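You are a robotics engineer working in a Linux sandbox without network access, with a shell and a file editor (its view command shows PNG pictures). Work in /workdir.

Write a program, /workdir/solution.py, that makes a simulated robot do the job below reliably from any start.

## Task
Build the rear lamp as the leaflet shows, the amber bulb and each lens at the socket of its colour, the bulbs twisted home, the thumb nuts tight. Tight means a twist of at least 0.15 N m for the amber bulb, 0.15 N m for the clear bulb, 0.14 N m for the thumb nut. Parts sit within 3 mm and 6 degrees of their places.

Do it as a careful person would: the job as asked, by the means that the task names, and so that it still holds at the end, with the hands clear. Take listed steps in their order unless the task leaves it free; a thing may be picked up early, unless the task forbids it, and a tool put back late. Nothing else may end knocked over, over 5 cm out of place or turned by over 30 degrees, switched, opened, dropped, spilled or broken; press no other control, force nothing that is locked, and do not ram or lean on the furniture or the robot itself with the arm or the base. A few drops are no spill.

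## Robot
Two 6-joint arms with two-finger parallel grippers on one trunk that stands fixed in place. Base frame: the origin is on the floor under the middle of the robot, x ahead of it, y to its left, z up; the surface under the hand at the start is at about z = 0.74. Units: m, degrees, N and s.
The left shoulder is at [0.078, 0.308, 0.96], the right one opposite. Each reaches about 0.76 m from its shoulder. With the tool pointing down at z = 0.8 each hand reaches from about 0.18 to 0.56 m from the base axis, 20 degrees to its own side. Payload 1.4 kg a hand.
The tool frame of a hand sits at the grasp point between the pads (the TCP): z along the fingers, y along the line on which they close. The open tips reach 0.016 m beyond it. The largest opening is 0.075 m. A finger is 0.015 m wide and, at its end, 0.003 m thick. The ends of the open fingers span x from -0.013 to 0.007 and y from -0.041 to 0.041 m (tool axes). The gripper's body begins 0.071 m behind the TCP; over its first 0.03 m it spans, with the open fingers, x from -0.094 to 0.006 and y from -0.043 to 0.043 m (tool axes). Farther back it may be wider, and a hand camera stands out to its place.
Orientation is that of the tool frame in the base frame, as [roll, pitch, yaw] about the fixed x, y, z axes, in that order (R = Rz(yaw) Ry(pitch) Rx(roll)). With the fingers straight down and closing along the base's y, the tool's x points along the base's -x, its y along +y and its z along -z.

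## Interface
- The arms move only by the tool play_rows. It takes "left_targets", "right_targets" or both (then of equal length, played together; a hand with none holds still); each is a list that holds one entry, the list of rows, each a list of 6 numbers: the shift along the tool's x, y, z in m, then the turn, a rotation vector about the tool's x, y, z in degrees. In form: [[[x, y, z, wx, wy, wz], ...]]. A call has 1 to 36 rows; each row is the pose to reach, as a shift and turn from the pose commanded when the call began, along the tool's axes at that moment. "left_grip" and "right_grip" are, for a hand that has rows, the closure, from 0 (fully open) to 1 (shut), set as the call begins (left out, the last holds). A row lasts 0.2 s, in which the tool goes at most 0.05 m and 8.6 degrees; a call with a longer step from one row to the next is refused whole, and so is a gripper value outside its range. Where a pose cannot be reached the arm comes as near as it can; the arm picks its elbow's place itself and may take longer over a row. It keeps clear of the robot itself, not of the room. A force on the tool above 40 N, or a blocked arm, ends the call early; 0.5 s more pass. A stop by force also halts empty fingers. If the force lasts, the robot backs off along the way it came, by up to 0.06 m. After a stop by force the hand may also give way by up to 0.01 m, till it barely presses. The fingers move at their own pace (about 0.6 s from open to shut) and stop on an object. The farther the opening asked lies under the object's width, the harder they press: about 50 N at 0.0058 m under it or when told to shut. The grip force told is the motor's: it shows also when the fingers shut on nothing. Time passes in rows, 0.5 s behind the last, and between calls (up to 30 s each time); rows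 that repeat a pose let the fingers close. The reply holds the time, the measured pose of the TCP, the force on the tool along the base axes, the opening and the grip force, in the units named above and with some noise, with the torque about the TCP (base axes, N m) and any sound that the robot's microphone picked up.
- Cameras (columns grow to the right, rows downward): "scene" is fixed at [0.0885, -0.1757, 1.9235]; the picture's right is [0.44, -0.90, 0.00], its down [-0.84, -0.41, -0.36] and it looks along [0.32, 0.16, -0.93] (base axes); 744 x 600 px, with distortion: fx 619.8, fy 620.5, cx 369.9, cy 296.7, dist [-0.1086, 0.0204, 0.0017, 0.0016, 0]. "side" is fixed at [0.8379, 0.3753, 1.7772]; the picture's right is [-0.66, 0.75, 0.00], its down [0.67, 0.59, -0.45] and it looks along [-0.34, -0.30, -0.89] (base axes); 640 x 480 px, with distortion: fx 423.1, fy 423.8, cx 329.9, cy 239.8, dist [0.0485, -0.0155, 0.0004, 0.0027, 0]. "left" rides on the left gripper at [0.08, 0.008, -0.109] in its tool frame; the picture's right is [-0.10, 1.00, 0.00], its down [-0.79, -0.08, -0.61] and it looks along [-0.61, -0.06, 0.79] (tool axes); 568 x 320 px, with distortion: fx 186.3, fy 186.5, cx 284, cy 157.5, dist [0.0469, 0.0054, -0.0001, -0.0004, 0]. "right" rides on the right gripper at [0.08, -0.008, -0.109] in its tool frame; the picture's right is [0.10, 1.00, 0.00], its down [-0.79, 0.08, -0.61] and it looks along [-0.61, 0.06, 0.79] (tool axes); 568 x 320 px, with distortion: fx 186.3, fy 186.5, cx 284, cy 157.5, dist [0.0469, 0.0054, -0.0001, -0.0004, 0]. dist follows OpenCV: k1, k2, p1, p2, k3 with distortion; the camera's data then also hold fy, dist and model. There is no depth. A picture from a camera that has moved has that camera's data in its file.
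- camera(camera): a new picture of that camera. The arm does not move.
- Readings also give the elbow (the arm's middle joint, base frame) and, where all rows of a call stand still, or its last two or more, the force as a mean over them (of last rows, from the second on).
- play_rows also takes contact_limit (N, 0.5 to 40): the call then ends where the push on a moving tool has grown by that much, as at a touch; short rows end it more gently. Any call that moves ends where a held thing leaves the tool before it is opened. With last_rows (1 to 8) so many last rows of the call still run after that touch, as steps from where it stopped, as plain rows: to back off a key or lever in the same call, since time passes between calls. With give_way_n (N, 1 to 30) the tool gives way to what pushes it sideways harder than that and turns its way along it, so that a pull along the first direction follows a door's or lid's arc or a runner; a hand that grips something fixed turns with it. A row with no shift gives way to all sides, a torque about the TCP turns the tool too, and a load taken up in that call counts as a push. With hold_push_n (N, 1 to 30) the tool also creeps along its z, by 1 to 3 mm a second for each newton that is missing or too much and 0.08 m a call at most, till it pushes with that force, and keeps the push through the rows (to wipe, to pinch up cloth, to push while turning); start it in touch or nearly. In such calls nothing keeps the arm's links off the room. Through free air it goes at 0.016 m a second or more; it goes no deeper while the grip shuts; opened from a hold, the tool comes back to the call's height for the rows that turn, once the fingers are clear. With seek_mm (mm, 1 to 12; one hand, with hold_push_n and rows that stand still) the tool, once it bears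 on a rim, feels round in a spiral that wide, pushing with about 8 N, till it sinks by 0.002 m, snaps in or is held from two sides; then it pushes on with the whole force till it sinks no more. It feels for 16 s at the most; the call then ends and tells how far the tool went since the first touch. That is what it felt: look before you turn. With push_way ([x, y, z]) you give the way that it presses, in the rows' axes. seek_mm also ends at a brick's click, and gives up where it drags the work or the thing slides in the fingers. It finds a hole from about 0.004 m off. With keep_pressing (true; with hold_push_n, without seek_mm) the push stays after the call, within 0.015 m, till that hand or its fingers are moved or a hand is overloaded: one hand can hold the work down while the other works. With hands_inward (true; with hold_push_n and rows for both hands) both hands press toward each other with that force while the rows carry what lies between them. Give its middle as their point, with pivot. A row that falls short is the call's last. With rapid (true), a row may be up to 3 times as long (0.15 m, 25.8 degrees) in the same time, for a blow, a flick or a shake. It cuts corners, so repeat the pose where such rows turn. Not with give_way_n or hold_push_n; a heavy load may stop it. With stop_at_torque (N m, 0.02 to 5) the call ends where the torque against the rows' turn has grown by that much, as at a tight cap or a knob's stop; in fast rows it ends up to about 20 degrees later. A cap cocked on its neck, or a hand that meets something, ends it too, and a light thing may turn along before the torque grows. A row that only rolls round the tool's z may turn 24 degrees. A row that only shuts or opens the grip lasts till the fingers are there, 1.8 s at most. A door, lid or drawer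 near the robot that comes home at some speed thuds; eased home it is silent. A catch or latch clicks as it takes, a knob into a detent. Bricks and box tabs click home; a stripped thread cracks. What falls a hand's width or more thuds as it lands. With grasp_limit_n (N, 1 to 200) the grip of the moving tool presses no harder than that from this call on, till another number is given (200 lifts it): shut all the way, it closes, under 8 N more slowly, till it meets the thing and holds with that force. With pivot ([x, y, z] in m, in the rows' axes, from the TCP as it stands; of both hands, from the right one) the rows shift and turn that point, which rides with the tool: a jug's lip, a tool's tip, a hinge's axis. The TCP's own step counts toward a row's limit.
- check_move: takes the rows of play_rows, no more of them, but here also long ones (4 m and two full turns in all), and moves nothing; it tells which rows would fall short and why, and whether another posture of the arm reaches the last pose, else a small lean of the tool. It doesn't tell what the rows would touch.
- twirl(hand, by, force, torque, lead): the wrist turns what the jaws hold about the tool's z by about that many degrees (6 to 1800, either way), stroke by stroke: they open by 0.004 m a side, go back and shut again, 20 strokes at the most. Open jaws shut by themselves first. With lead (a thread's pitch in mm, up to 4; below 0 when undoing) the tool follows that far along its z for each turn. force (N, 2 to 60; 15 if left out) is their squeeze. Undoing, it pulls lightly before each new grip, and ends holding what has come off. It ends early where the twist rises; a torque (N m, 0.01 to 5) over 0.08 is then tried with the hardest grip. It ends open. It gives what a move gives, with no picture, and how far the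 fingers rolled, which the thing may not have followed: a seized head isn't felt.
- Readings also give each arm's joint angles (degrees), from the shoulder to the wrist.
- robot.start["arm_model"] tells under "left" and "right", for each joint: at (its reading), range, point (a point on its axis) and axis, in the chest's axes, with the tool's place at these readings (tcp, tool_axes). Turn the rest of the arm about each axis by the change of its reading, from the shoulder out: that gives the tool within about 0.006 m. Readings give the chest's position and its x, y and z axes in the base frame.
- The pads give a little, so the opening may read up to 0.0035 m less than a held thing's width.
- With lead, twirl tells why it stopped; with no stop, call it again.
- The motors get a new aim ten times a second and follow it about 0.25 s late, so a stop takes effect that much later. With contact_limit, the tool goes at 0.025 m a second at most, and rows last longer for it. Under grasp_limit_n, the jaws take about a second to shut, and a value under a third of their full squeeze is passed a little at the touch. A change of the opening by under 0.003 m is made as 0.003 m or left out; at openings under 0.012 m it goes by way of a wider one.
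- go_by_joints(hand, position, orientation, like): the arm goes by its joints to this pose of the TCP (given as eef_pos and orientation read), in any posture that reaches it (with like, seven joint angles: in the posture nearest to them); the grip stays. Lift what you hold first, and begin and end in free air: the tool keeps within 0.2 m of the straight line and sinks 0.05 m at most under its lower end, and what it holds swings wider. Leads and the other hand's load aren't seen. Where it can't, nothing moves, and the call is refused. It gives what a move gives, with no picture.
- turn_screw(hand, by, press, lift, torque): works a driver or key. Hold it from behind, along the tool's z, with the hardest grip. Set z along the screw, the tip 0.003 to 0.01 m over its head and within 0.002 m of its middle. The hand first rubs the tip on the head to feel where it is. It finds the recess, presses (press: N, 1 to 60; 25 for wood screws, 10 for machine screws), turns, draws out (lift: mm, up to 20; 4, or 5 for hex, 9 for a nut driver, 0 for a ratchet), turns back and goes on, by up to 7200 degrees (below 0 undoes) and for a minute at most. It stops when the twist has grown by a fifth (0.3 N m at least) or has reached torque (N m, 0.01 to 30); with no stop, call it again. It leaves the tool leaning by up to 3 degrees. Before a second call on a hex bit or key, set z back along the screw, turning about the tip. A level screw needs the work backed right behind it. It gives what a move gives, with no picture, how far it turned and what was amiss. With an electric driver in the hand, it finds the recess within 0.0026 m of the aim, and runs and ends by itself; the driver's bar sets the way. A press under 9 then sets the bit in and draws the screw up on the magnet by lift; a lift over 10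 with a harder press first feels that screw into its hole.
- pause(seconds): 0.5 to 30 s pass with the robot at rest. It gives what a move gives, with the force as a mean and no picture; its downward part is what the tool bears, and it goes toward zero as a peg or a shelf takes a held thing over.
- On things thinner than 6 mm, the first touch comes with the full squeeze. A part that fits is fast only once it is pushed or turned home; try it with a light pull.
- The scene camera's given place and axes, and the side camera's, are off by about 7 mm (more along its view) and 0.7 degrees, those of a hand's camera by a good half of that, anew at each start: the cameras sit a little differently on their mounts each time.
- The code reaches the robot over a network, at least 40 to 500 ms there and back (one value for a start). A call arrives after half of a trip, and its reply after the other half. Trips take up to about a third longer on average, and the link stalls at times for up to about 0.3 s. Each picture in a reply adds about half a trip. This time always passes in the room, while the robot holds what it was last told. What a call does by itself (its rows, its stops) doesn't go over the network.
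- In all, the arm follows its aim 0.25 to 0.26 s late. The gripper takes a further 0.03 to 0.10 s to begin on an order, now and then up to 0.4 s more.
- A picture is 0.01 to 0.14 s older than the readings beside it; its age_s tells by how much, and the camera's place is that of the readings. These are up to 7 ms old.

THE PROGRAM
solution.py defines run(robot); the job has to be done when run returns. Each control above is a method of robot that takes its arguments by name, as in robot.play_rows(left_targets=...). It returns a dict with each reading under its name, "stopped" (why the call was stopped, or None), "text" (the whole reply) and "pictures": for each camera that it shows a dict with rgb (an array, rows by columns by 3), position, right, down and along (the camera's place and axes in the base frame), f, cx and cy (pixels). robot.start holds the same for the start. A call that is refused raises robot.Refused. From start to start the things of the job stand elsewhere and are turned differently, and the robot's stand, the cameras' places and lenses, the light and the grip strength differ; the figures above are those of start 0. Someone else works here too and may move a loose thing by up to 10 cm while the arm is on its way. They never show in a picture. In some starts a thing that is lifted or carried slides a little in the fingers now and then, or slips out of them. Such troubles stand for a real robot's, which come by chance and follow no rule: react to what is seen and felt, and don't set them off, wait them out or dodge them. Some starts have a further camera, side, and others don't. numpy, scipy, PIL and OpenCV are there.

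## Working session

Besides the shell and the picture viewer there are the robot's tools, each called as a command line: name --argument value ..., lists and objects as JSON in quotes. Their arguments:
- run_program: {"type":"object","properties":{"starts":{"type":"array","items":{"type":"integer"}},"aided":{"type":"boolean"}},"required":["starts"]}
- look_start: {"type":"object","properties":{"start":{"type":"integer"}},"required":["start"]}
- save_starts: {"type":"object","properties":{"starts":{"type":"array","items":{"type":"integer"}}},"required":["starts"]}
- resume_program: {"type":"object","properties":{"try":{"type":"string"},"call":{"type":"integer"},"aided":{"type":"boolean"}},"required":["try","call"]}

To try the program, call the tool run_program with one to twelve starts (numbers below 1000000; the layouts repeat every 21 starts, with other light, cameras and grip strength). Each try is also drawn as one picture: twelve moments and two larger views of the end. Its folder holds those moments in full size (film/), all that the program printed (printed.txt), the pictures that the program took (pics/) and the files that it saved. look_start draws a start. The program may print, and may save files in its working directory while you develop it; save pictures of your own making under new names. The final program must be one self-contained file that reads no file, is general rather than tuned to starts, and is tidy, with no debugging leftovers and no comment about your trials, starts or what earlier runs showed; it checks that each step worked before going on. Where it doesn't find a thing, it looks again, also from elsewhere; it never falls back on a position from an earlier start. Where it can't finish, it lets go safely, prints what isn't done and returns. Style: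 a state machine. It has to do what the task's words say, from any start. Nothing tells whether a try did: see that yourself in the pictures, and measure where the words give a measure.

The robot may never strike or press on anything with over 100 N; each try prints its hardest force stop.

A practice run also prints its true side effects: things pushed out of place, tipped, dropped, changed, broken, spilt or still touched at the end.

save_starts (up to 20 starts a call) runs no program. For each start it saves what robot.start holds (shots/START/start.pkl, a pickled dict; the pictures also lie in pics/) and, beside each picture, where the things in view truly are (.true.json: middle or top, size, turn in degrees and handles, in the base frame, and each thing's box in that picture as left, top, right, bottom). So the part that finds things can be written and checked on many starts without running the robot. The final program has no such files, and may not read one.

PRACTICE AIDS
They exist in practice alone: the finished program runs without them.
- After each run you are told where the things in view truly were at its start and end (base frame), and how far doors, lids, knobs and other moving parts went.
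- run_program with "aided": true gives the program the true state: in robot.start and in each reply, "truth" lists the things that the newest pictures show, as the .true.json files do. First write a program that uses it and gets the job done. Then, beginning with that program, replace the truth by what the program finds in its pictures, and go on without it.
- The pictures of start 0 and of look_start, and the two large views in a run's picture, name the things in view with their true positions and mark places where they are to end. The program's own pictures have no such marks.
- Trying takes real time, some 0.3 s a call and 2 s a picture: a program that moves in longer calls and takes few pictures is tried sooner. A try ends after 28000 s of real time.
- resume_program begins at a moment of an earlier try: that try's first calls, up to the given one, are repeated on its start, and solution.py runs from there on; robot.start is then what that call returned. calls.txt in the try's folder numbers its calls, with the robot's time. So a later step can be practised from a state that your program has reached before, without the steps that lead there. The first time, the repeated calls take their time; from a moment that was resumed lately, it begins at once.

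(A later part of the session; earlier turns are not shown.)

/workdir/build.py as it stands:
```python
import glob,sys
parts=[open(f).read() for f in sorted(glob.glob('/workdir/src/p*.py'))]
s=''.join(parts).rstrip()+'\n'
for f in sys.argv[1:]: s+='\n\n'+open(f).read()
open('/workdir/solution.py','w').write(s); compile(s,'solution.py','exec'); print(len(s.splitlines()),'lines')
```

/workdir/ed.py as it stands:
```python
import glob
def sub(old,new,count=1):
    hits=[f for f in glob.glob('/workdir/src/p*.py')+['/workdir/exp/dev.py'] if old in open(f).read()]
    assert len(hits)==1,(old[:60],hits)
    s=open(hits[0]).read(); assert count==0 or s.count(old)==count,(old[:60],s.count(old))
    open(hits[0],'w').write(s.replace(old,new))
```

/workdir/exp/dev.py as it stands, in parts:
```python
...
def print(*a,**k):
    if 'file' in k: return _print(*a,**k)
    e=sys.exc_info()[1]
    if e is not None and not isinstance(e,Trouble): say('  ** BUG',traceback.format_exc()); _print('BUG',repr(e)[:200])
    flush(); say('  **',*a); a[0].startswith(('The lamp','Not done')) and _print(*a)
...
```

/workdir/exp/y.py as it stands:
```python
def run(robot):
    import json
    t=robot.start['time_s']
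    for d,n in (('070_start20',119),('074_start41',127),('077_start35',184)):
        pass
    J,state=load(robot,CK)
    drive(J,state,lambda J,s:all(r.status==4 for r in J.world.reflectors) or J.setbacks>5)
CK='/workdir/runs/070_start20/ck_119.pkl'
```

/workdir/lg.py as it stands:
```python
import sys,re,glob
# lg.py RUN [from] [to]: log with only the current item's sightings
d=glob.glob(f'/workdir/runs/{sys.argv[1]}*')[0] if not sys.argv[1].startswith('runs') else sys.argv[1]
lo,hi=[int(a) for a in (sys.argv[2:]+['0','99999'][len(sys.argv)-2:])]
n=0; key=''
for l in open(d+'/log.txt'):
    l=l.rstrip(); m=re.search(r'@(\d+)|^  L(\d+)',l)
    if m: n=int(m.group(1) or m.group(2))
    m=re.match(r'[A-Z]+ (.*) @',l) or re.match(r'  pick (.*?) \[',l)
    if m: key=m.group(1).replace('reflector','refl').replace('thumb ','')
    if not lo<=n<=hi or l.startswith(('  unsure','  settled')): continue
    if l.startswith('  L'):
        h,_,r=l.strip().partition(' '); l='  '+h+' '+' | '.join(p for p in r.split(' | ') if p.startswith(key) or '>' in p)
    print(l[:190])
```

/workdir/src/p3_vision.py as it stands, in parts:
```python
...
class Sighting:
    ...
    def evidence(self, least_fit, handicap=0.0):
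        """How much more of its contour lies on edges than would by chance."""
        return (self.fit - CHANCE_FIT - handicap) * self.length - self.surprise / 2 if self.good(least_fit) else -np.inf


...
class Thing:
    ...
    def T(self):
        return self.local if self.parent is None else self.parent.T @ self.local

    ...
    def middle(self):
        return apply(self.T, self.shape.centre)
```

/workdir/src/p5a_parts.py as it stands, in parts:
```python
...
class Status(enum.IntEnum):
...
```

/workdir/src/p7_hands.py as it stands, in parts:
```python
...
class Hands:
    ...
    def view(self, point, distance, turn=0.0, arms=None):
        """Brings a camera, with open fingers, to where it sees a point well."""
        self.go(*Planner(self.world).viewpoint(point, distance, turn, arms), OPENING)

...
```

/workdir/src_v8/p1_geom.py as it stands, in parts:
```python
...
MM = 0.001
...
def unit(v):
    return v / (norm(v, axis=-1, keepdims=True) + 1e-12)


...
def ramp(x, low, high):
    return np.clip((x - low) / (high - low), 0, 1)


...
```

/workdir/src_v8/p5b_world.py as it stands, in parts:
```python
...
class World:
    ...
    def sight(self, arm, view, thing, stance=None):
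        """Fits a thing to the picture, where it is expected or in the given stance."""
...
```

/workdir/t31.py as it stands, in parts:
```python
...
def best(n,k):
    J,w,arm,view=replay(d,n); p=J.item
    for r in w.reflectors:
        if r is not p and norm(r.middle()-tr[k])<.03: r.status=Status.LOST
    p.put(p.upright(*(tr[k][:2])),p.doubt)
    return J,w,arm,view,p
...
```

View /workdir/v/m.jpg

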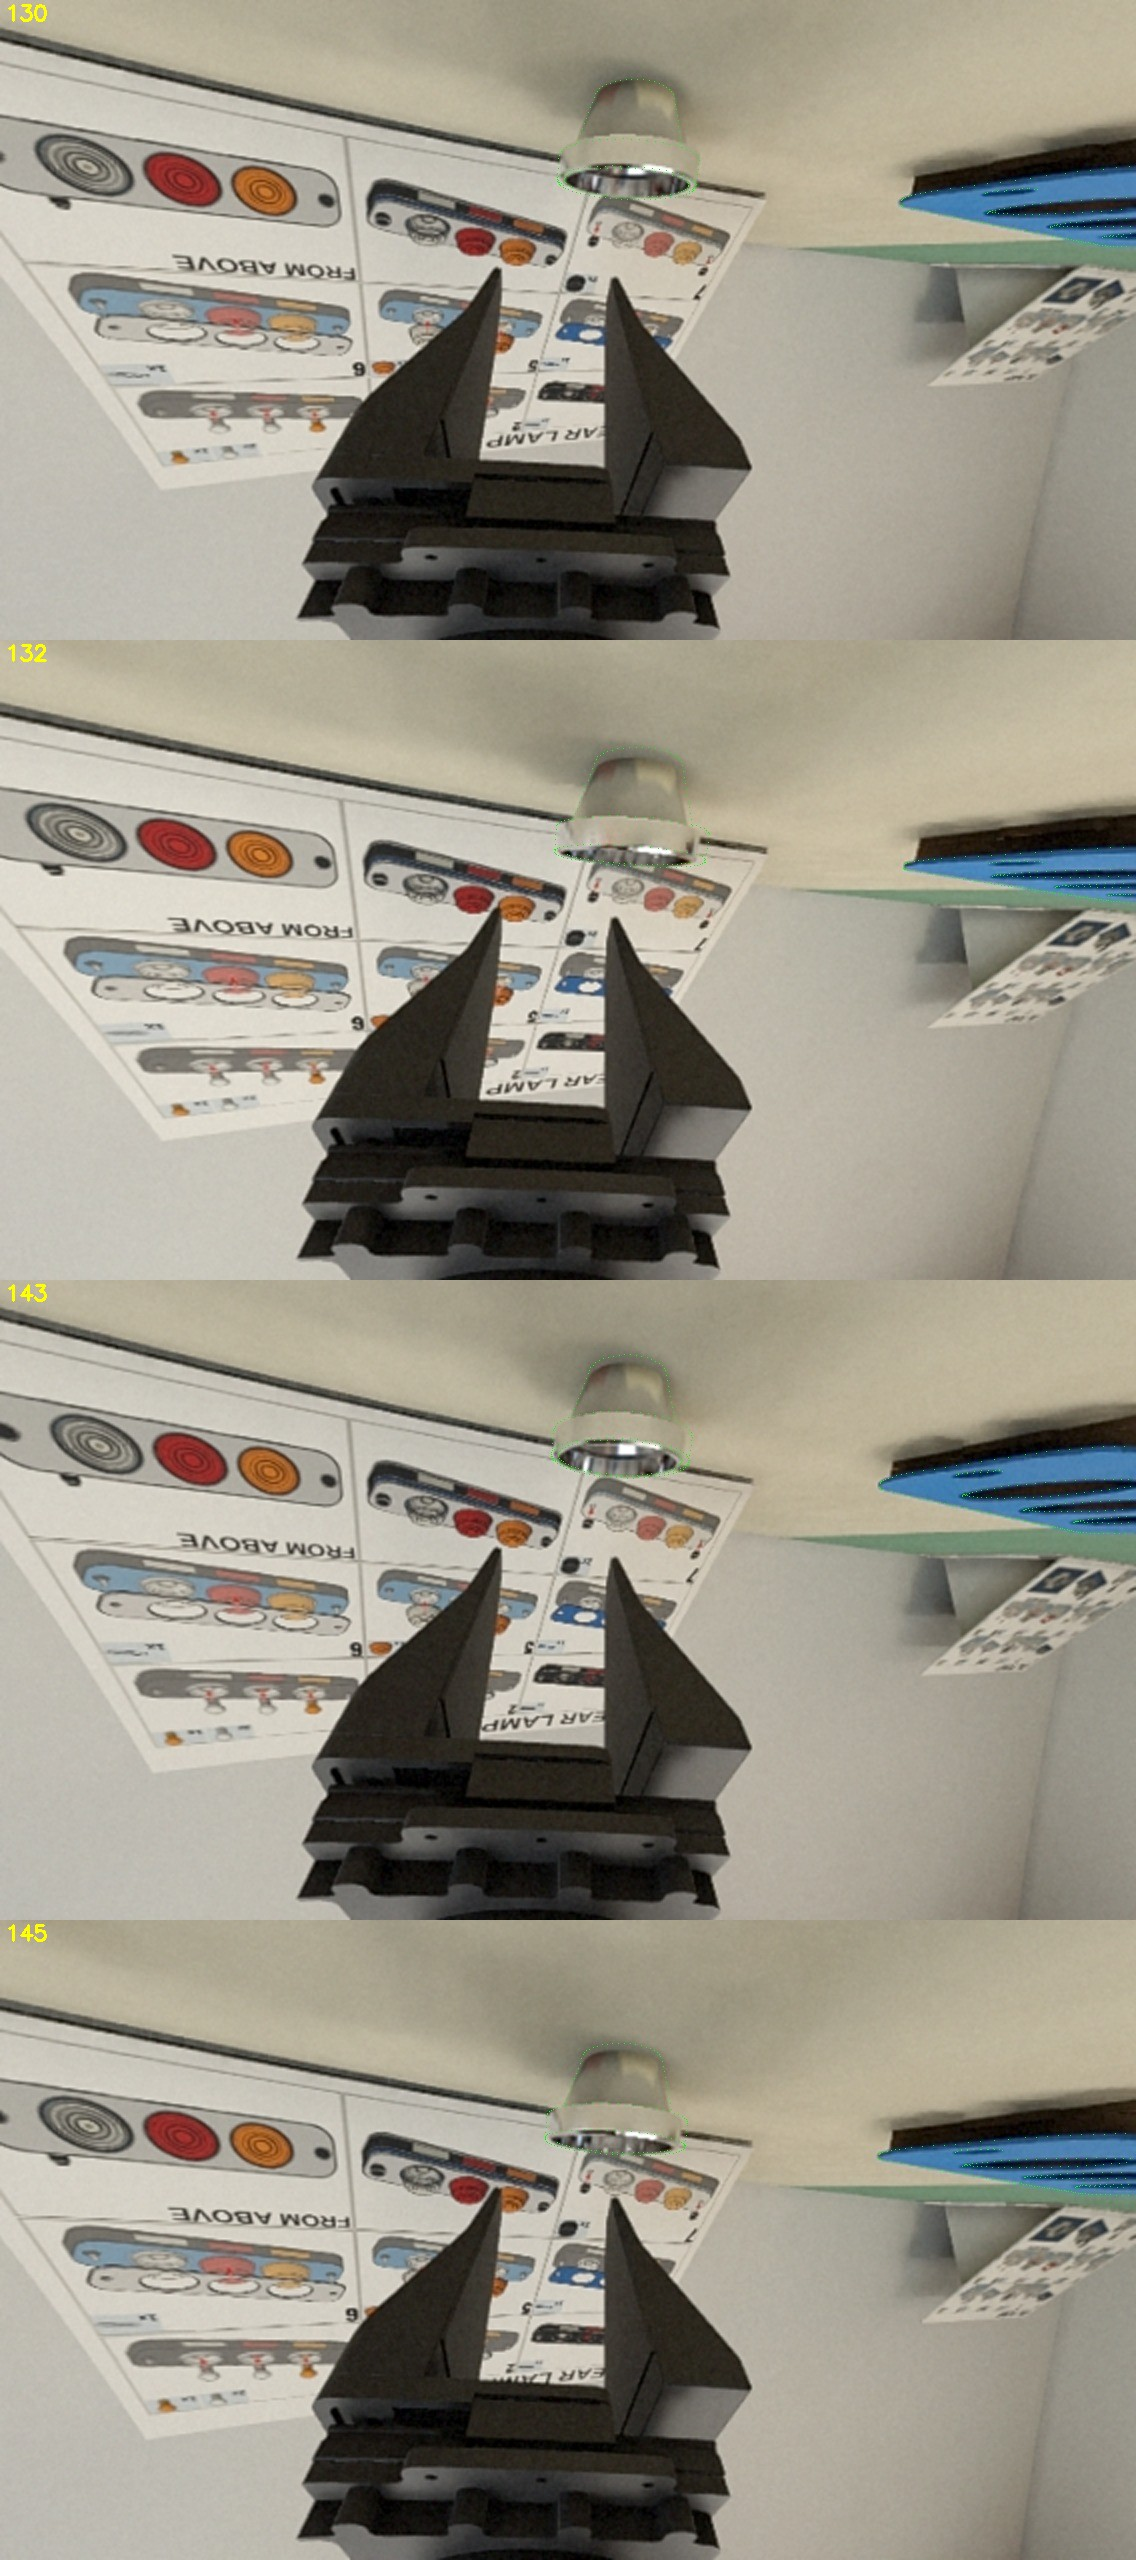

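```bash
cd /workdir && cat src/p5b_world.py; grep -n "REFLECTOR" src/p2_shapes.py; sed -n '/^class Lathe/,/^class [A-Z]/p' src/p2_shapes.py
```

```text
# ---------------------------------------------------------------- the world as known

class World:
    """Both arms, the cameras and all things, kept up to date by pictures."""

    def __init__(self, robot):
        self.belief = belief = Belief()
        self.arms = [Arm(robot, hand, belief) for hand in HANDS]
        self.cameras = [FixedCamera(robot, name, belief) for name in ("scene", "side") if name in robot.start["pictures"]]
        self.housing, self.seal, self.bezel = Housing(belief), Seal(belief), Bezel(belief)
        self.leaflet = Leaflet(belief)
        self.blocks = [Block(belief, "reflector block", REFLECTOR_BLOCK, [(PEG, shift(x)) for x in (-0.08, 0, 0.08)]),
                       Block(belief, "bulb block", BULB_BLOCK)]
        self.lenses = [Lens(belief, colour) for colour in ("red", "amber", "clear")]
        self.reflectors = [Reflector(belief) for _ in SOCKETS]
        self.nuts = [Nut(belief) for _ in STUDS]
        self.bulbs = [Bulb(belief, colour) for colour in ("amber", "clear", "clear")]
        self.small_parts = self.lenses + self.reflectors + self.nuts + self.bulbs
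        self.items = [self.leaflet, self.housing, self.seal, self.bezel] + self.blocks + self.small_parts
        self.rests, self.false_hits, self.mishaps, self.edges = {}, [], [], None

    def things(self, *ignore):
        """All things whose place is known, at least roughly."""
        return [t for t in self.items + list(self.rests.values()) if t.status > Status.LOST and t not in ignore]

    def seats(self, part):
        """The free places along the housing that a part may go to."""
        sockets = self.housing.sockets
        if not sockets:
            return []
        if isinstance(part, Plate):
            return [0.0]
        if isinstance(part, Lens) or isinstance(part, Bulb) and part.colour == "amber":
            return [sockets[part.colour]]
        places = STUDS if isinstance(part, Nut) else [sockets["red"], sockets["clear"]] if isinstance(part, Bulb) else SOCKETS
        taken = [t.seat_x for t in self.small_parts if type(t) is type(part) and t.status >= Status.SEATED]
        return [x for x in places if x not in taken]

    def tick_off(self, part):
        part.status = Status.DONE
        if not part.most_turn:
            self.housing.fitted.append(part)

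    @staticmethod
    def doubt(part, weight=1):
        """A part may not be in its seat after all, and has to be looked for. Doubts that weigh four are for good."""
        part.put(part.T, spread(5, 3, 3, 3))
        part.status = Status.LOST if isinstance(part, Plate) else Status.SPOTTED
        part.fallen, part.nudges = True, part.nudges + weight

    def dismiss(self, item):
        """A thing is not where it seemed to be. A small one is looked for elsewhere, and at times once more where
        it was first missed."""
        item.status, item.fumbles = Status.LOST, 0
        if item in self.small_parts:
            self.false_hits.append((item.name, item.cloud()))
            item.missed_at += (item.T,)
            if len(item.missed_at) % 4 == 0:
                item.put(item.missed_at[0], spread(8, 1, 1, 3))
                item.status = Status.SPOTTED

    def note_fall(self, part):
        """A dropped part may have knocked others on. It is lost, unless it is a small one over a broad thing."""
        for other in self.small_parts:
            if other.status == Status.KNOWN and norm((other.middle() - part.middle())[:2]) < 0.1 + part.shape.radius:
                other.status = Status.SPOTTED
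        floor = self.floors(part)[-1]
        part.put(part.resting(rot_z(heading(part.T[:3, 0])), *part.middle()[:2], floor), spread(8, 1, 1, 3))
        part.status, part.fallen = Status.SPOTTED if floor and part in self.small_parts else Status.LOST, True

    def notice_seated(self, part):
        """Takes a part that is found in a free seat, or near enough to be rubbed in, as seated, unless that was in vain."""
        near = 0.025 if part.may_be_rubbed() else 6 * MM if part.most_turn else SEAT_TOLERANCE
        for x in self.seats(part) if part.nudges < max(4, part.most_nudges) else ():
            seat = part.over_seat(self.housing, part.seat, x)
            d = gap(seat, part.T)
            if max(norm(d[:2]), d[2], tilt_of(part.T) * part.shape.radius) < near and d[2] > -8 * MM:
                part.put(seat, part.in_seat, self.housing)
                part.seat_x, part.status = x, Status.SEATED

    def bulb_holes(self):
        block = self.blocks[1]
        holes = apply(block.T, [(x, 0, 0) for x, _ in block.shape.holes])[:, :2]
        return holes if block.status > Status.LOST else holes[:0]

    def floors(self, part):
        """The heights of the bench and of the broad things that a part may be lying on."""
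        below = [t for t in self.things(part, self.leaflet) if isinstance(t.shape, Slab)
                 and (np.abs(apply(inv(t.T), part.middle())[:2]) < t.shape.half + 0.015).all()]
        return [0.0] + sorted(t.T[2, 3] + t.shape.height - BENCH for t in below)[-1:]

    def may_lean(self, part):
        """Whether a broad thing is near enough for the part to lean on it."""
        foot = (part.middle() * (1, 1, 0) + UP * (BENCH + 4 * MM))[None]
        return any(shape.distance(apply(inv(A), foot))[0] < part.shape.r.max() + 3 * MM
                   for t in self.things(part) if isinstance(t.shape, Slab) for shape, A in t.placed())

    # Finding things in the whole picture

    def survey(self, eye):
        """Looks for all lost things in one picture of a fixed camera or a hand."""
        view = self.picture(eye)
        overview = Overview(view)
        if eye is self.cameras[0]:
            self.edges = overview.bench_edges()
        front, right, left = self.edges
        P = np.mgrid[front + 3 * MM:Overview.FAR:80j, right + 6 * MM:left - 6 * MM:150j, BENCH:1].reshape(3, -1).T
        overview.cover(P[view.shows(P, 1)], 0, inside=False)
        for P in [P for arm in self.arms if eye in self.cameras for P in arm.bulk()]:
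            overview.cover(P)
        for thing in self.things(self.housing, self.seal, self.bezel):
            self.rule_out(overview, thing)
        overview.tops = overview.free
        for thing in self.things(*self.small_parts):
            self.rule_out(overview, thing)
        for second, item in itertools.product((False, True), self.items):
            if item.status == Status.LOST and item in self.small_parts:
                self.spot(eye, overview, item, 0.28 if second else 0.48, second and item.fallen and item in self.lenses)
            elif item.status == Status.LOST:
                self.spot(eye, overview, item, 0.3, item.fallen)

    def spot(self, eye, overview, item, least, on_top):
        """Takes the best place for a thing, if it scores enough; on_top, also on the housing and the plates."""
        free = overview.free
        overview.free = overview.tops if on_top else free
        for name, P in self.false_hits:
            if name == item.name:
                overview.cover(P)
        if item is self.blocks[1] and self.blocks[0].status > Status.LOST:
            overview.cover(self.blocks[0].cloud())
        score, T = item.spot(overview, self)
        overview.free = free
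        if score < least:
            return
        item.put(T, item.doubt + spread(60, 0, 0, 0))
        sight = unit(T[:3, 3] - overview.view.T[:3, 3])
        information = np.zeros((6, 6))
        information[:3, :3] = (np.eye(3) - np.outer(sight, sight)) / (3 * MM) ** 2
        self.take_in(eye, overview.view, item, Sighting(T, information))
        item.status = Status.SPOTTED
        self.rule_out(overview, item)

    def rule_out(self, overview, thing):
        """Keeps the search for other things off this one. Parts may lie on the wooden ones, so these stay open."""
        if not isinstance(thing, (Block, Rest)):
            P = thing.cloud()
            P = np.vstack([P, P * (1, 1, 0) + UP * BENCH]) if isinstance(thing.shape, Slab) else P
            overview.cover(P, 4 if isinstance(thing.shape, Slab) else 2)

    # Fitting outlines

    def picture(self, eye):
        """A picture in which the camera's own gripper is marked as blind."""
        view = eye.picture()
        if eye in self.arms:
            for sign in (1, -1):
                for near, far in itertools.pairwise(apply(eye.T, finger_corners(eye.width, sign))):
                    view.blank(np.vstack([near, far]), 3)
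            view.blank(apply(eye.T, box((-94, 7), (-50, 50), (-100, -70))), 5)
        return view

    def apparent(self, eye, thing):
        carry = lever(thing.T[:3, 3] - eye.camera(eye.errors)[:3, 3])
        return thing.blocks() + [(eye, -carry @ eye.jacobian(eye.camera))]

    def unsure_ways(self, part, other):
        """The level ways, as columns, in which a part's place by another thing is least and most sure."""
        carry = lever(part.T[:3, 3] - other.T[:3, 3])
        cov = self.belief.expected(part.blocks() + [(owner, -carry @ block) for owner, block in other.blocks()])
        ways = np.linalg.eigh(cov[:2, :2])[1][:, ::-1]
        return ways * np.sign(ways.sum(0))

    def sight(self, arm, view, thing, stance=None):
        """Fits a thing to the picture, where it is expected or in the given stance."""
        view.T = arm.camera(arm.errors)
        cov = self.belief.expected(self.apparent(arm, thing))
        own = self.housing.fitted if thing is self.housing else []
        others = [piece for t in self.things(thing, *own) for piece in t.placed()]
        T, cov = (thing.T, cov) if stance is None else (stance.T, cov + stance.cov)
        return locate(view, thing.features(), T, cov, others, thing.size_doubt)

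    def take_in(self, eye, view, thing, sighting):
        seen = inv(view.T) @ sighting.T
        self.belief.learn(self.apparent(eye, thing), lambda: gap(thing.T, eye.camera(eye.errors) @ seen),
                          sighting.information)

    def observe(self, arm, view, thing, stances=(), sure=0.8):
        """Takes in the stance that fits best, the expected one first. Tells whether any fitted."""
        best, chosen = self.sight(arm, view, thing), None
        at_rest = thing in self.small_parts and thing.status == Status.KNOWN and thing.parent is None
        merit = 1.25 * best.evidence(thing.least_fit - 0.1) if at_rest else best.evidence(thing.least_fit)
        if thing.status < Status.KNOWN and not (best.length > 18 and self.has_room(thing, best.T)):
            best, merit = Sighting(thing.T), 0
        for stance in () if best.good(sure) else stances:
            sighting = self.sight(arm, view, thing, stance)
            evidence = sighting.evidence(thing.least_fit, stance.handicap)
            if evidence > max(merit, LEAST_EVIDENCE) and self.has_room(thing, sighting.T):
                best, chosen, merit = sighting, stance, evidence
        if merit <= 0:
            return False
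        if chosen is not None:
            thing.put(chosen.T, chosen.cov + spread(3, 0, 0, 0), thing.parent)
        self.take_in(arm, view, thing, best)
        return True

    def has_room(self, thing, T):
        """Whether a small part could be at T without sticking in a block, or in a thing whose place is well known."""
        P = apply(T, thing.shape.cloud)
        solids = [(shape, A, 5.5 * MM if t in self.blocks else 4 * MM) for t in self.things(thing)
                  if t.status >= Status.KNOWN or t in self.blocks for shape, A in t.placed()]
        return thing not in self.small_parts or all(shape.distance(apply(inv(A), P)).min() > -depth
                                                    for shape, A, depth in solids)

    def landmarks(self, view):
        """The things that help to tell where the hand is, broad ones first."""
        return [t for t in [self.housing, self.bezel, self.seal] + self.lenses + self.reflectors + self.nuts
                if t.status == Status.KNOWN and t.parent is None
                and norm(t.middle() - view.T[:3, 3]) < 0.28 + t.shape.radius and view.shows(t.cloud()).mean() > 0.35]

    def look(self, arm, *leave):
        """Takes a hand picture and learns from the landmarks in it, but for the given things."""
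        view = self.picture(arm)
        for thing in self.landmarks(view):
            if thing not in leave:
                sighting = self.sight(arm, view, thing)
                if sighting.good(thing.least_fit + 0.15, 20):
                    self.take_in(arm, view, thing, sighting)
        return view

    def identify(self, arm, view, item):
        """Finds out how a thing lies that is about where it is believed to be."""
        sure = 0.8 if item.status >= Status.KNOWN else 0.9
        stances = item.stances(self) + (item.stances_at_seats(self) if isinstance(item, Part) else [])
        if not self.observe(arm, view, item, stances, sure):
            return False
        item.status, view.T = Status.KNOWN, arm.camera(arm.errors)
        item.read(view)
        if isinstance(item, Part):
            self.notice_seated(item)
        return True

    def learn_mount(self, arm):
        """Tells from the outline of the open fingers how the camera sits on the hand."""
        view = arm.picture()
        fingers = Thing(self.belief, "fingers", Fingers())
        fingers.put(arm.T, spread(0.2, 0.4, 0.1, 0.1), arm)
        sighting = locate(view, fingers.pieces(), fingers.T, self.belief.expected(self.apparent(arm, fingers)))
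        if sighting.good(0.6, 60):
            self.take_in(arm, view, fingers, sighting)
        return sighting.good(0.6, 60)


146:REFLECTOR = Lathe(BOWL, bore=BORE, rings=RIM + [(11.2, 1, DARK, True), (13.4, 2, DARK, False)])
147:REFLECTOR_WALL = Lathe(BOWL, ANY, clear=True)
158:FITTED = {REFLECTOR: Lathe(BOWL, bore=BORE, rings=[(24.4, 31.3, BRIGHT, True), (27, 31.3, SHINY, False)])}
160:          REFLECTOR: Lathe(BOWL, rings=[(27, 31.3, BLUE, True)]),
164:REFLECTOR_BLOCK = Slab(236, 50, 6, 8, WARM)
class Lathe:
    """A solid of revolution about z; its profile, and that of its bore, is rows of radius and height in mm.
    Its outline shows from the height seen_from up. A clear one does not hide the other pieces of its thing."""

    def __init__(self, profile, tone=None, rings=(), bore=None, seen_from=0, clear=False):
        self.r, self.z = np.array(profile, float).T * MM
        self.seen_from, self.clear = seen_from * MM, clear
        self.tone, self.bore = tone, bore and np.array(bore).T[::-1] * MM
        self.rings = [circle(r * MM, z * MM, t, inward=inward) for r, z, t, inward in rings]
        self.centre = np.array([0, 0, (self.z[0] + self.z[-1]) / 2])
        self.radius = np.hypot(self.r.max(), np.ptp(self.z) / 2)
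        self.cloud = np.vstack([circle(r, z, 0)[::2, :3] for r, z in zip(self.r, self.z)])

    def distance(self, P):
        z, r = P[..., 2], np.hypot(P[..., 0], P[..., 1])
        side = r - np.interp(z, self.z, self.r)
        if self.bore is not None:
            side = np.maximum(side, np.interp(z, *self.bore) - r)
        return np.maximum(side, np.maximum(self.z[0] - z, z - self.z[-1]))

    def edges(self, eye):
        E = np.vstack(self.rings + (self.silhouette(eye) if self.tone is not None else []) + [np.zeros((0, 10))])
        if self.bore is not None and eye[2] > 0:
            # What lies down in the bore shows only through its mouth.
            top, mouth = self.bore[:, -1]
            depth = top - E[:, 2:3]
            through = E[:, :2] + (eye[:2] - E[:, :2]) * depth / np.maximum(eye[2] - E[:, 2:3], MM)
            E = E[(depth[:, 0] < 2 * MM) | (norm(through, axis=1) < mouth)]
        return E[E[:, 2] >= self.seen_from]

    def silhouette(self, eye):
        faces = np.vstack([(0, -1), unit(np.c_[np.diff(self.z), -np.diff(self.r)]), (0, 1)])
        found = []
        for i, (r, z) in enumerate(zip(self.r, self.z)):
            below, above = faces[i], faces[i + 1]
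            if below[0] * above[1] - below[1] * above[0] > 0:
                E = circle(r, z, self.tone)
                sight = np.c_[E[:, 6:8] @ eye[:2] - r, np.full(len(E), eye[2] - z)]
                mean = unit(below + above)
                E[:, 6:9] = E[:, 6:9] * mean[0] + UP * mean[1]
                found.append(E[(sight @ below) * (sight @ above) < 0])
            if i + 1 < len(self.r) and above[0] > 0.05:
                c = (r - above[1] * (eye[2] - z) / above[0]) / (norm(eye[:2]) + 1e-9)
                for a in heading(eye) + np.arccos(c) * np.array([1, -1]) if abs(c) < 1 else ():
                    out = np.array([np.cos(a), np.sin(a), 0])
                    span = out * (self.r[i + 1] - r) + UP * (self.z[i + 1] - z)
                    n = int(np.ceil(norm(span) / (2 * MM)))
                    points = out * r + UP * z + np.outer((np.arange(n) + 0.5) / n, span)
                    normal = out * above[0] + UP * above[1]
                    found.append(edge_set(points, np.tile(span / n, (n, 1)), np.tile(normal, (n, 1)), self.tone))
        return found


class Slab:
```

```bash
cd /workdir && python3 - <<'E'
from ed import sub
sub('''        best, chosen = self.sight(arm, view, thing), None
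        at_rest = thing in self.small_parts and thing.status == Status.KNOWN and thing.parent is None
        merit = 1.25 * best.evidence(thing.least_fit - 0.1) if at_rest else best.evidence(thing.least_fit)
''','''        best, chosen = self.sight(arm, view, thing), None
        merit = best.evidence(thing.least_fit)
        if thing in self.small_parts and thing.status == Status.KNOWN and thing.parent is None:
            # It has most likely stayed where it was, and a flat view can hardly tell otherwise.
            flat = ramp(unit(thing.middle() - view.T[:3, 3])[2], -0.55, -0.3)
            merit = (1.25 + flat) * best.evidence(thing.least_fit - 0.1)
''')
E
python3 build.py exp/dev.py exp/y.py
```

```text
2908 lines
```

resume_program --try "runs/070_start20" --call 119 --aided true

```text
start 20: the program ran to its end; ended at 387 s after 42 calls; force stops 0; side effects: lamp bowl is still touched; picture: runs/081_start20/film.png
truly, at the start (base frame, m): lamp housing middle [0.472, -0.044, 0.764], turned -88.0 degrees; reflector bowl middle [0.715, 0.013, 0.756], turned -91.0 degrees; amber lens middle [0.527, -0.492, 0.759], turned 176.0 degrees; reflector bowl middle [0.586, 0.097, 0.756], turned 7.0 degrees; red lens middle [0.581, -0.182, 0.759], turned 3.0 degrees; reflector bowl middle [0.63, -0.066, 0.756], turned -108.0 degrees; clear lens middle [0.516, -0.37, 0.759], turned -9.0 degrees; blue seal middle [0.679, 0.323, 0.758], turned -92.0 degrees; chrome bezel middle [0.686, -0.306, 0.76], turned -85.0 degrees; amber bulb middle [0.427, 0.236, 0.751], turned 82.0 degrees; clear bulb middle [0.41, 0.149, 0.751], turned -180.0 degrees; clear bulb middle [0.513, 0.424, 0.751], turned -131.0 degrees; thumb nut middle [0.503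, -0.287, 0.747], turned -81.0 degrees; thumb nut middle [0.447, -0.339, 0.747], turned 154.0 degrees; bulb block middle [0.483, 0.276, 0.748], turned -90.0 degrees; reflector block middle [0.578, 0.306, 0.747], turned -90.0 degrees
truly, at the end (base frame, m): lamp housing middle [0.472, -0.044, 0.764], turned -88.0 degrees; reflector bowl middle [0.699, 0.015, 0.76], turned -112.0 degrees; amber lens middle [0.527, -0.492, 0.759], turned 176.0 degrees; reflector bowl middle [0.463, 0.029, 0.764], turned -10.0 degrees; red lens middle [0.581, -0.182, 0.759], turned 3.0 degrees; reflector bowl middle [0.466, -0.044, 0.764], turned -112.0 degrees; clear lens middle [0.516, -0.37, 0.759], turned -9.0 degrees; blue seal middle [0.679, 0.323, 0.758], turned -92.0 degrees; chrome bezel middle [0.686, -0.306, 0.76], turned -85.0 degrees; amber bulb middle [0.427, 0.236, 0.751], turned 82.0 degrees; clear bulb middle [0.41, 0.149, 0.751], turned -180.0 degrees; clear bulb middle [0.513, 0.424, 0.751], turned -131.0 degrees; thumb nut middle [0.503, -0.287, 0.747], turned -81.0 degrees; thumb nut middle [0.447, -0.339, 0.747], turned 154.0 degrees; leaflet middle [0.897, -0.027, 0.873], turned -88.0 degrees; seal rest middle [0.679, 0.323, 0.748], turned -92.0 degrees
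setbacks 6
```

```bash
cd /workdir && python3 lg.py runs/081_start20 | cut -c1-220 | head -80
```

```text
RECOVER reflector @119 t0
SURVEY reflector @121 t277
INSPECT housing @121 t277
  L125 housing 0.95/431w9e[-2,3,0]
INSPECT reflector @125 t292
  L127 refl 0.59~0.61/159w6e[-3,5,0]
HAUL reflector @127 t296
FETCH reflector @127 t296
  pick reflector [712.   17.9 755.7] right cost 14.4 lean 60 pitch 60 WALL -> [582. -74. 740.]
  L130 refl 0.62~0.64/177w6e[-3,5,0]
  L134 refl 0.47~0.52/119w4e[-3,5,0]
  shut 0.6 51.7 z40
  ** fetch: the grip on the reflector is 1 mm wide
RECOVER reflector @141 t332
SURVEY reflector @143 t336
INSPECT reflector @143 t336
  L146 refl 0.38>0.68/163w7e[-1,4,0]
FETCH reflector @146 t341
  pick reflector [705.8  18.3 755.9] left cost 13.8 lean 60 pitch 60 WALL -> [582. -74. 740.]
  L153 refl? 0.38>0.44/193w4e[-1,4,0]
  L155 refl 0.61~0.72/180w6e[0,3,0]
  L157 refl 0.68~0.73/114w3e[0,4,0]
  shut 1.7 51.9 z39
  ** fetch: the grip on the reflector is 2 mm wide
END RECOVER calls 161 t 386.9 real 59 cpu 25 setbacks 6
```

```bash
cd /workdir && grep  "^1[345][0-9]\|^16[0-9]" runs/081_start20/trace.txt | cut -c1-170; grep -n "^BOWL\|^BORE\|^RIM\|^FINGER\|^TIP" -A1 src/p*.py; ls runs/081_start20/film; cat src/p4_arm.py
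```

```text
131 r glide pick_up tcp [706.2 -10.1  67.1] inH [-19.  244.4  67.3] lag  w 42.0 0.1 [ 0.4 -0.6  2.3] 0.0
133 r picture picture tcp [705.4 -10.3  63.8] inH [-18.9 243.6  64. ] lag  w 42.0 0.0 [-1.3 -0.6  1.7] -0.02
135 r glide pick_up tcp [704.  -11.   41.5] inH [-18.1 242.2  41.8] lag  w 42.0 0.0 [-8.5 -3.8  2.2] 0.06
136 r settle pick_up tcp [704.5 -10.5  42.2] inH [-18.7 242.7  42.4] lag  w 42.0 0.2 [-8.1 -3.9  2.6] 0.05
137 r settle pick_up tcp [704.6  -9.8  42.3] inH [-19.3 242.9  42.5] lag  w 42.0 0.0 [-6.2 -3.1  3.3] 0.07
138 r settle pick_up tcp [706.   -8.   39.7] inH [-21.1 244.4  40. ] lag  w 42.0 0.1 [-9.  -4.4  2.8] 0.08
139 r settle pick_up tcp [703.7  -8.8  38.5] inH [-20.3 242.   38.7] lag  w 42.0 0.0 [-7.8 -4.8  2.4] 0.1
140 r shut pick_up tcp [704.8  -8.5  39.9] inH [-20.7 243.1  40.1] lag  w 0.6 52.1 [-1.   0.2  0.4] 0.02
141 r shut pick_up tcp [705.1  -8.3  40.2] inH [-20.8 243.4  40.5] lag  w 0.6 51.7 [3.9 2.2 0.1] -0.02
142 r open recover tcp [704.9  -8.4  39.8] inH [-20.7 243.2  40.1] lag  w 14.6 0.1 [ 3.3  2.3 -0.8] -0.02
143 r glide rise tcp [706.3  -7.5  90. ] inH [-21.5 244.5  90.3] lag  w 14.6 0.0 [ 0.  -0.4 -2.8] 0.04
144 r open go tcp [707.   -7.4  92. ] inH [-21.6 245.2  92.3] lag  w 74.9 0.0 [ 0.4 -0.6 -0.6] 0.03
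145 r travel go tcp [666.4  -6.7  71.3] inH [-24.4 204.8  71.5] lag  w 74.9 0.1 [-2.  -1.3  1.6] -0.06
148 l travel go tcp [291.1 194.7 250.4] inH [-244.7 -161.   249.5] lag  w 75.0 0.0 [ 1.6 -0.7  0.8] -0.04
149 l open go tcp [291.3 194.4 250.2] inH [-244.4 -160.9  249.4] lag  w 42.0 0.1 [0.9 0.8 0.6] 0.01
150 l travel go tcp [694.5  46.5  86. ] inH [-76.1 234.6  86.2] lag  w 42.0 0.0 [-9.3  4.4  1.6] -0.06
152 l picture picture tcp [695.6  46.1  86.5] inH [-75.6 235.7  86.8] lag  w 42.0 0.1 [-8.9  3.   1.7] -0.09
154 l glide rise tcp [696.2  45.2 131.1] inH [-74.7 236.1 131.3] lag  w 42.0 0.0 [-0.5  0.4 -2.3] -0.05
156 l glide pick_up tcp [697.8  43.8  62.1] inH [-73.1 238.4  62.4] lag  w 42.0 0.0 [-0.5  0.6  2.1] 0.01
158 l glide pick_up tcp [699.8  43.5  43.5] inH [-72.7 240.5  43.8] lag  w 42.0 0.1 [-0.1 -1.1  2.1] 0.04
159 l settle pick_up tcp [696.3  44.6  36.9] inH [-73.9 237.1  37.2] lag  w 42.0 0.0 [-9.6  4.8  3. ] -0.06
160 l shut pick_up tcp [696.7  44.4  38.5] inH [-73.7 237.5  38.8] lag  w 1.7 51.9 [ 0.8 -0.2  0.2] 0.05
161 l shut pick_up tcp [696.8  44.6  38.5] inH [-73.9 237.5  38.8] lag  w 1.7 51.9 [-0.5  0.3  0.1] 0.03
src/p2_shapes.py:143:BOWL = [(15, 0), (22, 22.9), (27, 23), (27, 32)]
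src/p2_shapes.py:144:BORE = [(11.5, 0), (15, 1), (22, 23), (23.5, 32)]
src/p2_shapes.py:145:RIM = [(24.4, 31.3, ANY, True), (26.9, 31.3, SHINY, False)]
src/p2_shapes.py-146-REFLECTOR = Lathe(BOWL, bore=BORE, rings=RIM + [(11.2, 1, DARK, True), (13.4, 2, DARK, False)])
--
src/p2_shapes.py:170:FINGER = np.array([(16, -7, 2.2), (8, -13, 3.8), (0, -19, 6), (-10, -28, 8.5), (-20, -38, 11), (-30, -47, 14.5),
src/p2_shapes.py-171-                   (-40, -57, 18.5), (-50, -72, 24), (-58, -94, 28), (-71, -94, 28)]) * MM
src/p2_shapes.py:172:FINGER_FRONT = 6.5 * MM
src/p2_shapes.py:173:TIP = np.array([(FINGER_FRONT, 0, FINGER[0, 0]), (FINGER[0, 1], 0, FINGER[0, 0])])
src/p2_shapes.py-174-
00_273s.png
01_289s.png
02_289s.png
03_306s.png
04_322s.png
05_322s.png
06_341s.png
07_341s.png
08_362s.png
09_382s.png
10_382s.png
11_387s.png
# ---------------------------------------------------------------- an arm

# The errors of an arm: zeros and gains of its joints, their sag, its foot, its camera's mount, and a rest that drifts.
ZERO, GAIN, SAG, FOOT, MOUNT, DRIFT = (slice(*ends) for ends in itertools.pairwise((0, 6, 12, 15, 21, 27, 33)))
DRIFT_VARIANCE = np.diag(spread(0.6, 0.6, 0.1, 0.1))
MID_POSTURE = rad([0, 35, 95, 50, 0, 0])
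BACKLASH = rad([0.12, 0.08, 0.04, 0.03, 0.06, 0.08])
PARTING_SPEED = rad(6)
ROWS, ROW_TIME = 36, 0.2


class Trouble(Exception):
    """Something is not as expected; the robot has to step back and look again."""


def overhang(q):
    """How far the hand stands out from the shoulder, the elbow and the wrist."""
    links = np.sin(np.cumsum(q[..., 1:4], -1) - (0, ELBOW_BEND, 0)) * (UPPER_ARM, FOREARM, 0.2)
    return np.cumsum(links[..., ::-1], -1)[..., ::-1]


def eased(length, step):
    """Fractions of a way that start and end gently and advance by step at most."""
    n = 1
    while True:
        pace = np.minimum(np.minimum(np.arange(1, n + 1), np.arange(n, 0, -1)) / 3, 1)
        if pace.sum() * step >= length:
            return np.cumsum(pace) / pace.sum()
        n += 1


class Arm:
    """Joint readings q, the true tool pose T that they stand for, and moves that allow for the joints' friction."""

    def __init__(self, robot, hand, belief):
        self.robot, self.hand, self.belief = robot, hand, belief
        self.errors, self.play_taken = np.zeros(DRIFT.stop), np.zeros(6)
        self.q, self.held, self.held_width = None, None, 0.0
        self.read(robot.start)
        self.aim, self.aim_known = self.q.copy(), False
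        self.mount = inv(forward(hand, self.q)[0]) @ View(robot.start["pictures"][hand]).told
        self.drag_scale = np.ones((2, 6))
        self.seen_at = self.q.copy()
        belief.reset(self, self.prior())

    def prior(self):
        sigma = np.r_[rad([1, 1, 1, 4, 4, 4]), [0.006] * 6, rad([0.8] * 3), [7 * MM] * 3, rad([0.3, 0.3, 0.01]),
                      [3 * MM] * 3, rad([0.4] * 3), np.sqrt(DRIFT_VARIANCE)]
        # The wrong zeros turn the hand, but leave its tip near its place.
        mix, T = np.eye(len(sigma)), forward(self.hand, MID_POSTURE)[0]
        for j, dq in enumerate(np.eye(6) * 1e-5):
            mix[FOOT, j][:3] = -gap(T, forward(self.hand, MID_POSTURE + dq)[0])[:3] / 1e-5
        return mix @ np.diag(sigma ** 2) @ mix.T

    # The model of the arm

    def slip(self, q, errors):
        """True joint angles less their readings."""
        d = errors[ZERO] + errors[GAIN] * (q - MID_POSTURE)
        d[..., 1:4] += errors[SAG] * (overhang(q) - overhang(MID_POSTURE))
        return d

    def foot(self, errors):
        home = pose(p=ARM_BASE[self.hand])
        return moved(home, errors[FOOT]) @ inv(home)

    def tool(self, errors):
        q = self.q - self.play_taken + self.slip(self.q, errors)
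        return moved(self.foot(errors) @ forward(self.hand, q)[0], errors[DRIFT])

    def tool_at(self, q):
        true = forward(self.hand, q + self.slip(q, self.errors))[0]
        return moved(self.foot(self.errors) @ true, self.errors[DRIFT])

    def camera(self, errors):
        return self.tool(errors) @ moved(self.mount, errors[MOUNT])

    def reading_for(self, T):
        q = inverse(self.hand, inv(self.foot(self.errors)) @ moved(T, -self.errors[DRIFT]))
        return q - self.slip(q - self.slip(q, self.errors), self.errors)

    def jacobian(self, model):
        T = model(self.errors)
        return np.array([gap(T, model(self.errors + d)) for d in np.eye(len(self.errors)) * 1e-6]).T / 1e-6

    def blocks(self):
        return [(self, self.jacobian(self.tool))]

    def nudge(self, d):
        self.errors = self.errors + d
        self.T = self.tool(self.errors)

    # Readings

    def read(self, reply):
        hand = self.hand
        turn = Rotation.from_euler("xyz", reply[f"{hand}_orientation"], degrees=True).as_matrix()
        j, flip = reply[f"{hand}_joint angles"], -SIDE[hand]
        told = rad([flip * j[0], j[1], j[3], j[4], flip * (j[5] - 90), flip * j[6]])
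        self.set_joints(self.refined(told, pose(turn, reply[f"{hand}_eef_pos"]), rad(0.4)))
        self.width, self.squeeze = reply[f"{hand}_grip_width"], reply[f"{hand}_gripper_force"]
        self.force, self.moment = np.array(reply[f"{hand}_contact_force"]), np.array(reply[f"{hand}_moment"])

    def refined(self, q, T, most):
        """The joint angles for a pose as read, unless they are far from the rougher angles q."""
        fine = inverse(self.hand, T)
        return fine if np.abs(fine - q).max() < most else q

    def set_joints(self, q):
        if self.q is not None:
            self.play_taken = np.clip(self.play_taken + q - self.q, -BACKLASH, BACKLASH)
        self.q = q
        self.T = self.tool(self.errors)

    def picture(self):
        for _ in range(3):
            view = View(self.robot.camera(camera=self.hand)["pictures"][self.hand])
            told = view.told @ inv(self.mount)
            if norm(gap(forward(self.hand, self.q)[0], told)[:3]) < 2.5 * MM:
                self.set_joints(self.refined(self.q, told, rad(1)))
                break
            self.read(self.robot.pause(seconds=1))
        keep = np.ones(len(self.errors))
        keep[DRIFT] = np.exp(-norm((self.q - self.seen_at) * (1, 1, 1, 0.5, 0.5, 0.3)) / rad(40))
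        self.belief.fade(self, keep, np.r_[np.zeros(DRIFT.start), DRIFT_VARIANCE])
        self.nudge(self.errors * (keep - 1))
        self.seen_at = self.q.copy()
        view.T = self.camera(self.errors)
        return view

    def bulk(self):
        """Sets of points that each span one piece of the arm."""
        joints, around = forward(self.hand, self.q)[1], box((-55, 55), (-55, 55), (-55, 55))
        return ([np.vstack([a + around, b + around]) for a, b in itertools.pairwise(joints)]
                + [apply(self.T, box((-125, 15), (-85, 85), (-190, 40))),
                   apply(self.T, box((0, 110), (-30, 30), (-140, -90)))])

    # Moves

    def drag(self, q, way):
        """How far the aim must lead joints that turn the given way."""
        load = np.abs(overhang(q))
        size = rad([0.3, 0.3 + 2.6 * load[0], 0.4 + 1.3 * load[1], 0.7, 0.65, 0.6])
        return way * size * np.where(way > 0, *self.drag_scale)

    def play(self, aims, grip=None, **options):
        """Plays rows of joint aims."""
        self.resync()
        aims = np.clip(aims, JOINT_LOW - rad(2), JOINT_HIGH + rad(2))
        poses = [forward(self.hand, self.aim)[0]]
        for q in aims:
            d = gap(poses[-1], forward(self.hand, q)[0])
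            n = int(max(norm(d[:3]) / 0.048, norm(d[3:]) / rad(8.3))) + 1
            poses += [moved(poses[-1], d * k / n) for k in range(1, n + 1)]
        if grip is not None:
            options[f"{self.hand}_grip"] = float(np.clip(1 - grip / OPENING, 0, 1))
        for first in range(0, len(poses) - 1, ROWS):
            steps = [inv(poses[first]) @ T for T in poses[first + 1:first + 1 + ROWS]]
            rows = [[*map(float, D[:3, 3]), *map(float, deg(rotvec(D[:3, :3])))] for D in steps]
            reply = self.robot.play_rows(**{f"{self.hand}_targets": [rows]}, **options)
            self.read(reply)
            if reply["stopped"] or "out of reach" in reply["text"]:
                self.aim_known = False
            if reply["stopped"]:
                raise Trouble(f"the {self.hand} arm stopped: {reply['stopped']}")
            if self.held and self.width < self.held_width / 2:
                raise Trouble(f"the {self.held.name} slipped out")
        self.aim = aims[-1]

    def resync(self):
        """Makes the aim known again, after a call that changed it by itself."""
        if not self.aim_known:
            T = forward(self.hand, self.q)[0]
            angles = Rotation.from_matrix(T[:3, :3]).as_euler("xyz", degrees=True)
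            self.aim, self.aim_known = self.q.copy(), True
            self.read(self.robot.go_by_joints(hand=self.hand, position=T[:3, 3].tolist(), orientation=angles.tolist()))

    def paced(self, path):
        """Adds rows where the true joints part quickly from their readings, which they do only at a slow pace."""
        if np.isnan(path).any():
            raise Trouble(f"the {self.hand} arm cannot reach that far")
        path = np.vstack([self.q, path])
        apart = np.nan_to_num(inverse(self.hand, np.array([self.tool_at(q) for q in path])) - path)
        counts = np.abs(np.diff(apart, axis=0)).max(1) // (PARTING_SPEED * ROW_TIME) + 1
        return [a + (b - a) * (k + 1) / n for a, b, n in zip(path, path[1:], counts) for k in range(int(n))]

    def follow(self, path, free=True):
        """Takes the joints through the given readings, leading each by its friction, which free moves measure."""
        self.resync()
        aims, at, way = [], self.q.copy(), np.zeros(6)
        for q in self.paced(path):
            turning = np.abs(q - at) > rad(0.08) + BACKLASH
            way = np.where(turning, np.sign(q - at), way)
            at = np.where(turning, q, at)
            aims.append(np.where(way == 0, self.aim, q + self.drag(q, way)))
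        self.play(aims)
        if free and self.aim_known:
            size = (self.aim - self.q) / self.drag(self.q, np.where(way == 0, 1, way))
            for j in np.nonzero(way)[0]:
                self.drag_scale[int(way[j] < 0), j] *= 1 + 0.3 * np.clip(size[j] - 1, -0.5, 0.5)

    def travel(self, stops, speed):
        """Goes through joint space by way of the readings stops."""
        path = []
        for start, goal in itertools.pairwise([self.q, *stops]):
            samples = [forward(self.hand, start + t * (goal - start))[0] for t in np.linspace(0, 1, 13)]
            steps = np.array([gap(A, B) for A, B in itertools.pairwise(samples)])
            length = 12 * np.maximum(norm(steps[:, :3], axis=1), 0.3 * norm(steps[:, 3:], axis=1)).max()
            path += [start + t * (goal - start) for t in eased(length, speed * ROW_TIME)]
        self.follow(path)

    def glide(self, T, speed=0.06, free=True):
        """Takes the tool along a straight line to the true pose T."""
        d = gap(self.T, T)
        length = max(norm(d[:3]), 0.2 * norm(d[3:]))
        self.follow([self.reading_for(moved(self.T, t * d)) for t in eased(length, speed * ROW_TIME)], free)

    def settle(self, T, across, up=np.inf):
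        """Comes down to T again and again in the same way, each time allowing for what it missed by before."""
        allowance = np.zeros(3)
        for gain in (0, 0.5, 0.4, 0.3, 0.3):
            miss = gap(T, self.T)[:3]
            if norm(miss[:2]) < across and abs(miss[2]) < up:
                break
            allowance -= gain * np.clip(miss, -5 * MM, 5 * MM)
            goal, above = (self.reading_for(shift(*allowance + UP * z) @ T) for z in (0, 8 * MM))
            if np.isnan([goal, above]).any():
                break
            way = np.where(goal > above, 1, -1)
            run_up = np.maximum(np.abs(goal - above), rad([0.5, 0, 0.5, 0.8, 0.8, 0.8])) * way
            lead = self.drag(goal, way)
            self.play([goal - run_up - lead] * 3 + [goal + lead - t * run_up for t in (1, 0.7, 0.4, 0.15, 0)])

    def sink(self, height):
        """Goes on straight down to a height, with the leads that the joints have."""
        way = [shift(z=t * (height - self.T[2, 3])) @ self.T for t in eased(abs(height - self.T[2, 3]), 5 * MM)]
        path = self.reading_for(np.array(way)) - self.reading_for(self.T) + self.q
        self.play(np.array(self.paced(path)) + self.aim - self.q)

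    def open(self, width):
        self.held = None
        for _ in range(3):
            self.play([self.q], grip=width)
            if abs(self.width - width) < 4 * MM:
                break

    def shut(self, force):
        for _ in range(4):
            before = self.width
            self.play([self.q], grip=0, grasp_limit_n=force)
            if self.squeeze > 0.3 * force and abs(self.width - before) < 0.7 * MM:
                break


class FixedCamera:
    """A camera in the room, whose true place is a little off its given one."""

    def __init__(self, robot, name, belief):
        self.robot, self.name, self.errors = robot, name, np.zeros(6)
        self.told = View(robot.start["pictures"][name]).told
        belief.reset(self, spread(7, 10, 0.7, 0.7))

    def camera(self, errors):
        return moved(self.told, errors)

    def jacobian(self, model):
        return np.eye(6)

    def nudge(self, d):
        self.errors = self.errors + d

    def picture(self):
        view = View(self.robot.camera(camera=self.name)["pictures"][self.name])
        view.T = self.camera(self.errors)
        return view
```

```bash
cd /workdir && grep -h "shut " runs/07*/log.txt | awk '$2<8{print $2,$3}' | sort -n | uniq -c | head -40; python3 - <<'E'
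import cv2,numpy as np
a=cv2.imread('/workdir/runs/081_start20/film/11_387s.png'); print(a.shape)
E
ls runs/081_start20/ | head -30
```

```text
      2 0.0 0.0
      1 0.0 21.6
      1 0.0 30.2
      1 0.0 40.8
      1 0.0 42.4
      1 4.7 50.3
      1 4.9 51.3
      1 5.0 20.6
      1 5.0 24.2
      1 5.0 24.4
      2 5.1 19.2
      1 5.1 19.8
      1 5.1 20.7
      2 5.1 21.2
      1 5.1 21.9
      1 5.1 22.3
      1 5.1 22.5
      2 5.1 22.9
      1 5.1 23.8
      2 5.2 18.5
      2 5.2 19.1
      1 5.2 20.2
      1 5.2 20.6
      2 5.2 20.8
      1 5.2 21.0
      1 5.2 21.4
      1 5.2 21.6
      1 5.2 21.8
      1 5.2 22.6
      1 5.3 17.1
      1 5.3 17.8
      1 5.3 18.2
      1 5.3 18.4
      1 5.3 19.6
      1 5.3 20.2
      1 5.3 20.3
      2 5.3 20.4
      1 5.3 20.6
      1 5.3 20.7
      1 5.3 20.8
(400, 640, 3)
L_125.jpg
L_127.jpg
L_130.jpg
L_134.jpg
L_146.jpg
L_153.jpg
L_155.jpg
L_157.jpg
calls.txt
ck_119.pkl
ck_121.pkl
ck_125.pkl
ck_127.pkl
ck_141.pkl
ck_143.pkl
ck_146.pkl
film
film.png
log.txt
pics
printed.txt
solution.py
trace.txt
```

```bash
cd /workdir && python3 - <<'E'
from ed import sub
sub("42 * MM, (2 * MM, 12 * MM)","42 * MM, (0.3 * MM, 12 * MM)")
E
python3 build.py exp/dev.py exp/y.py
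```

```text
2908 lines
```

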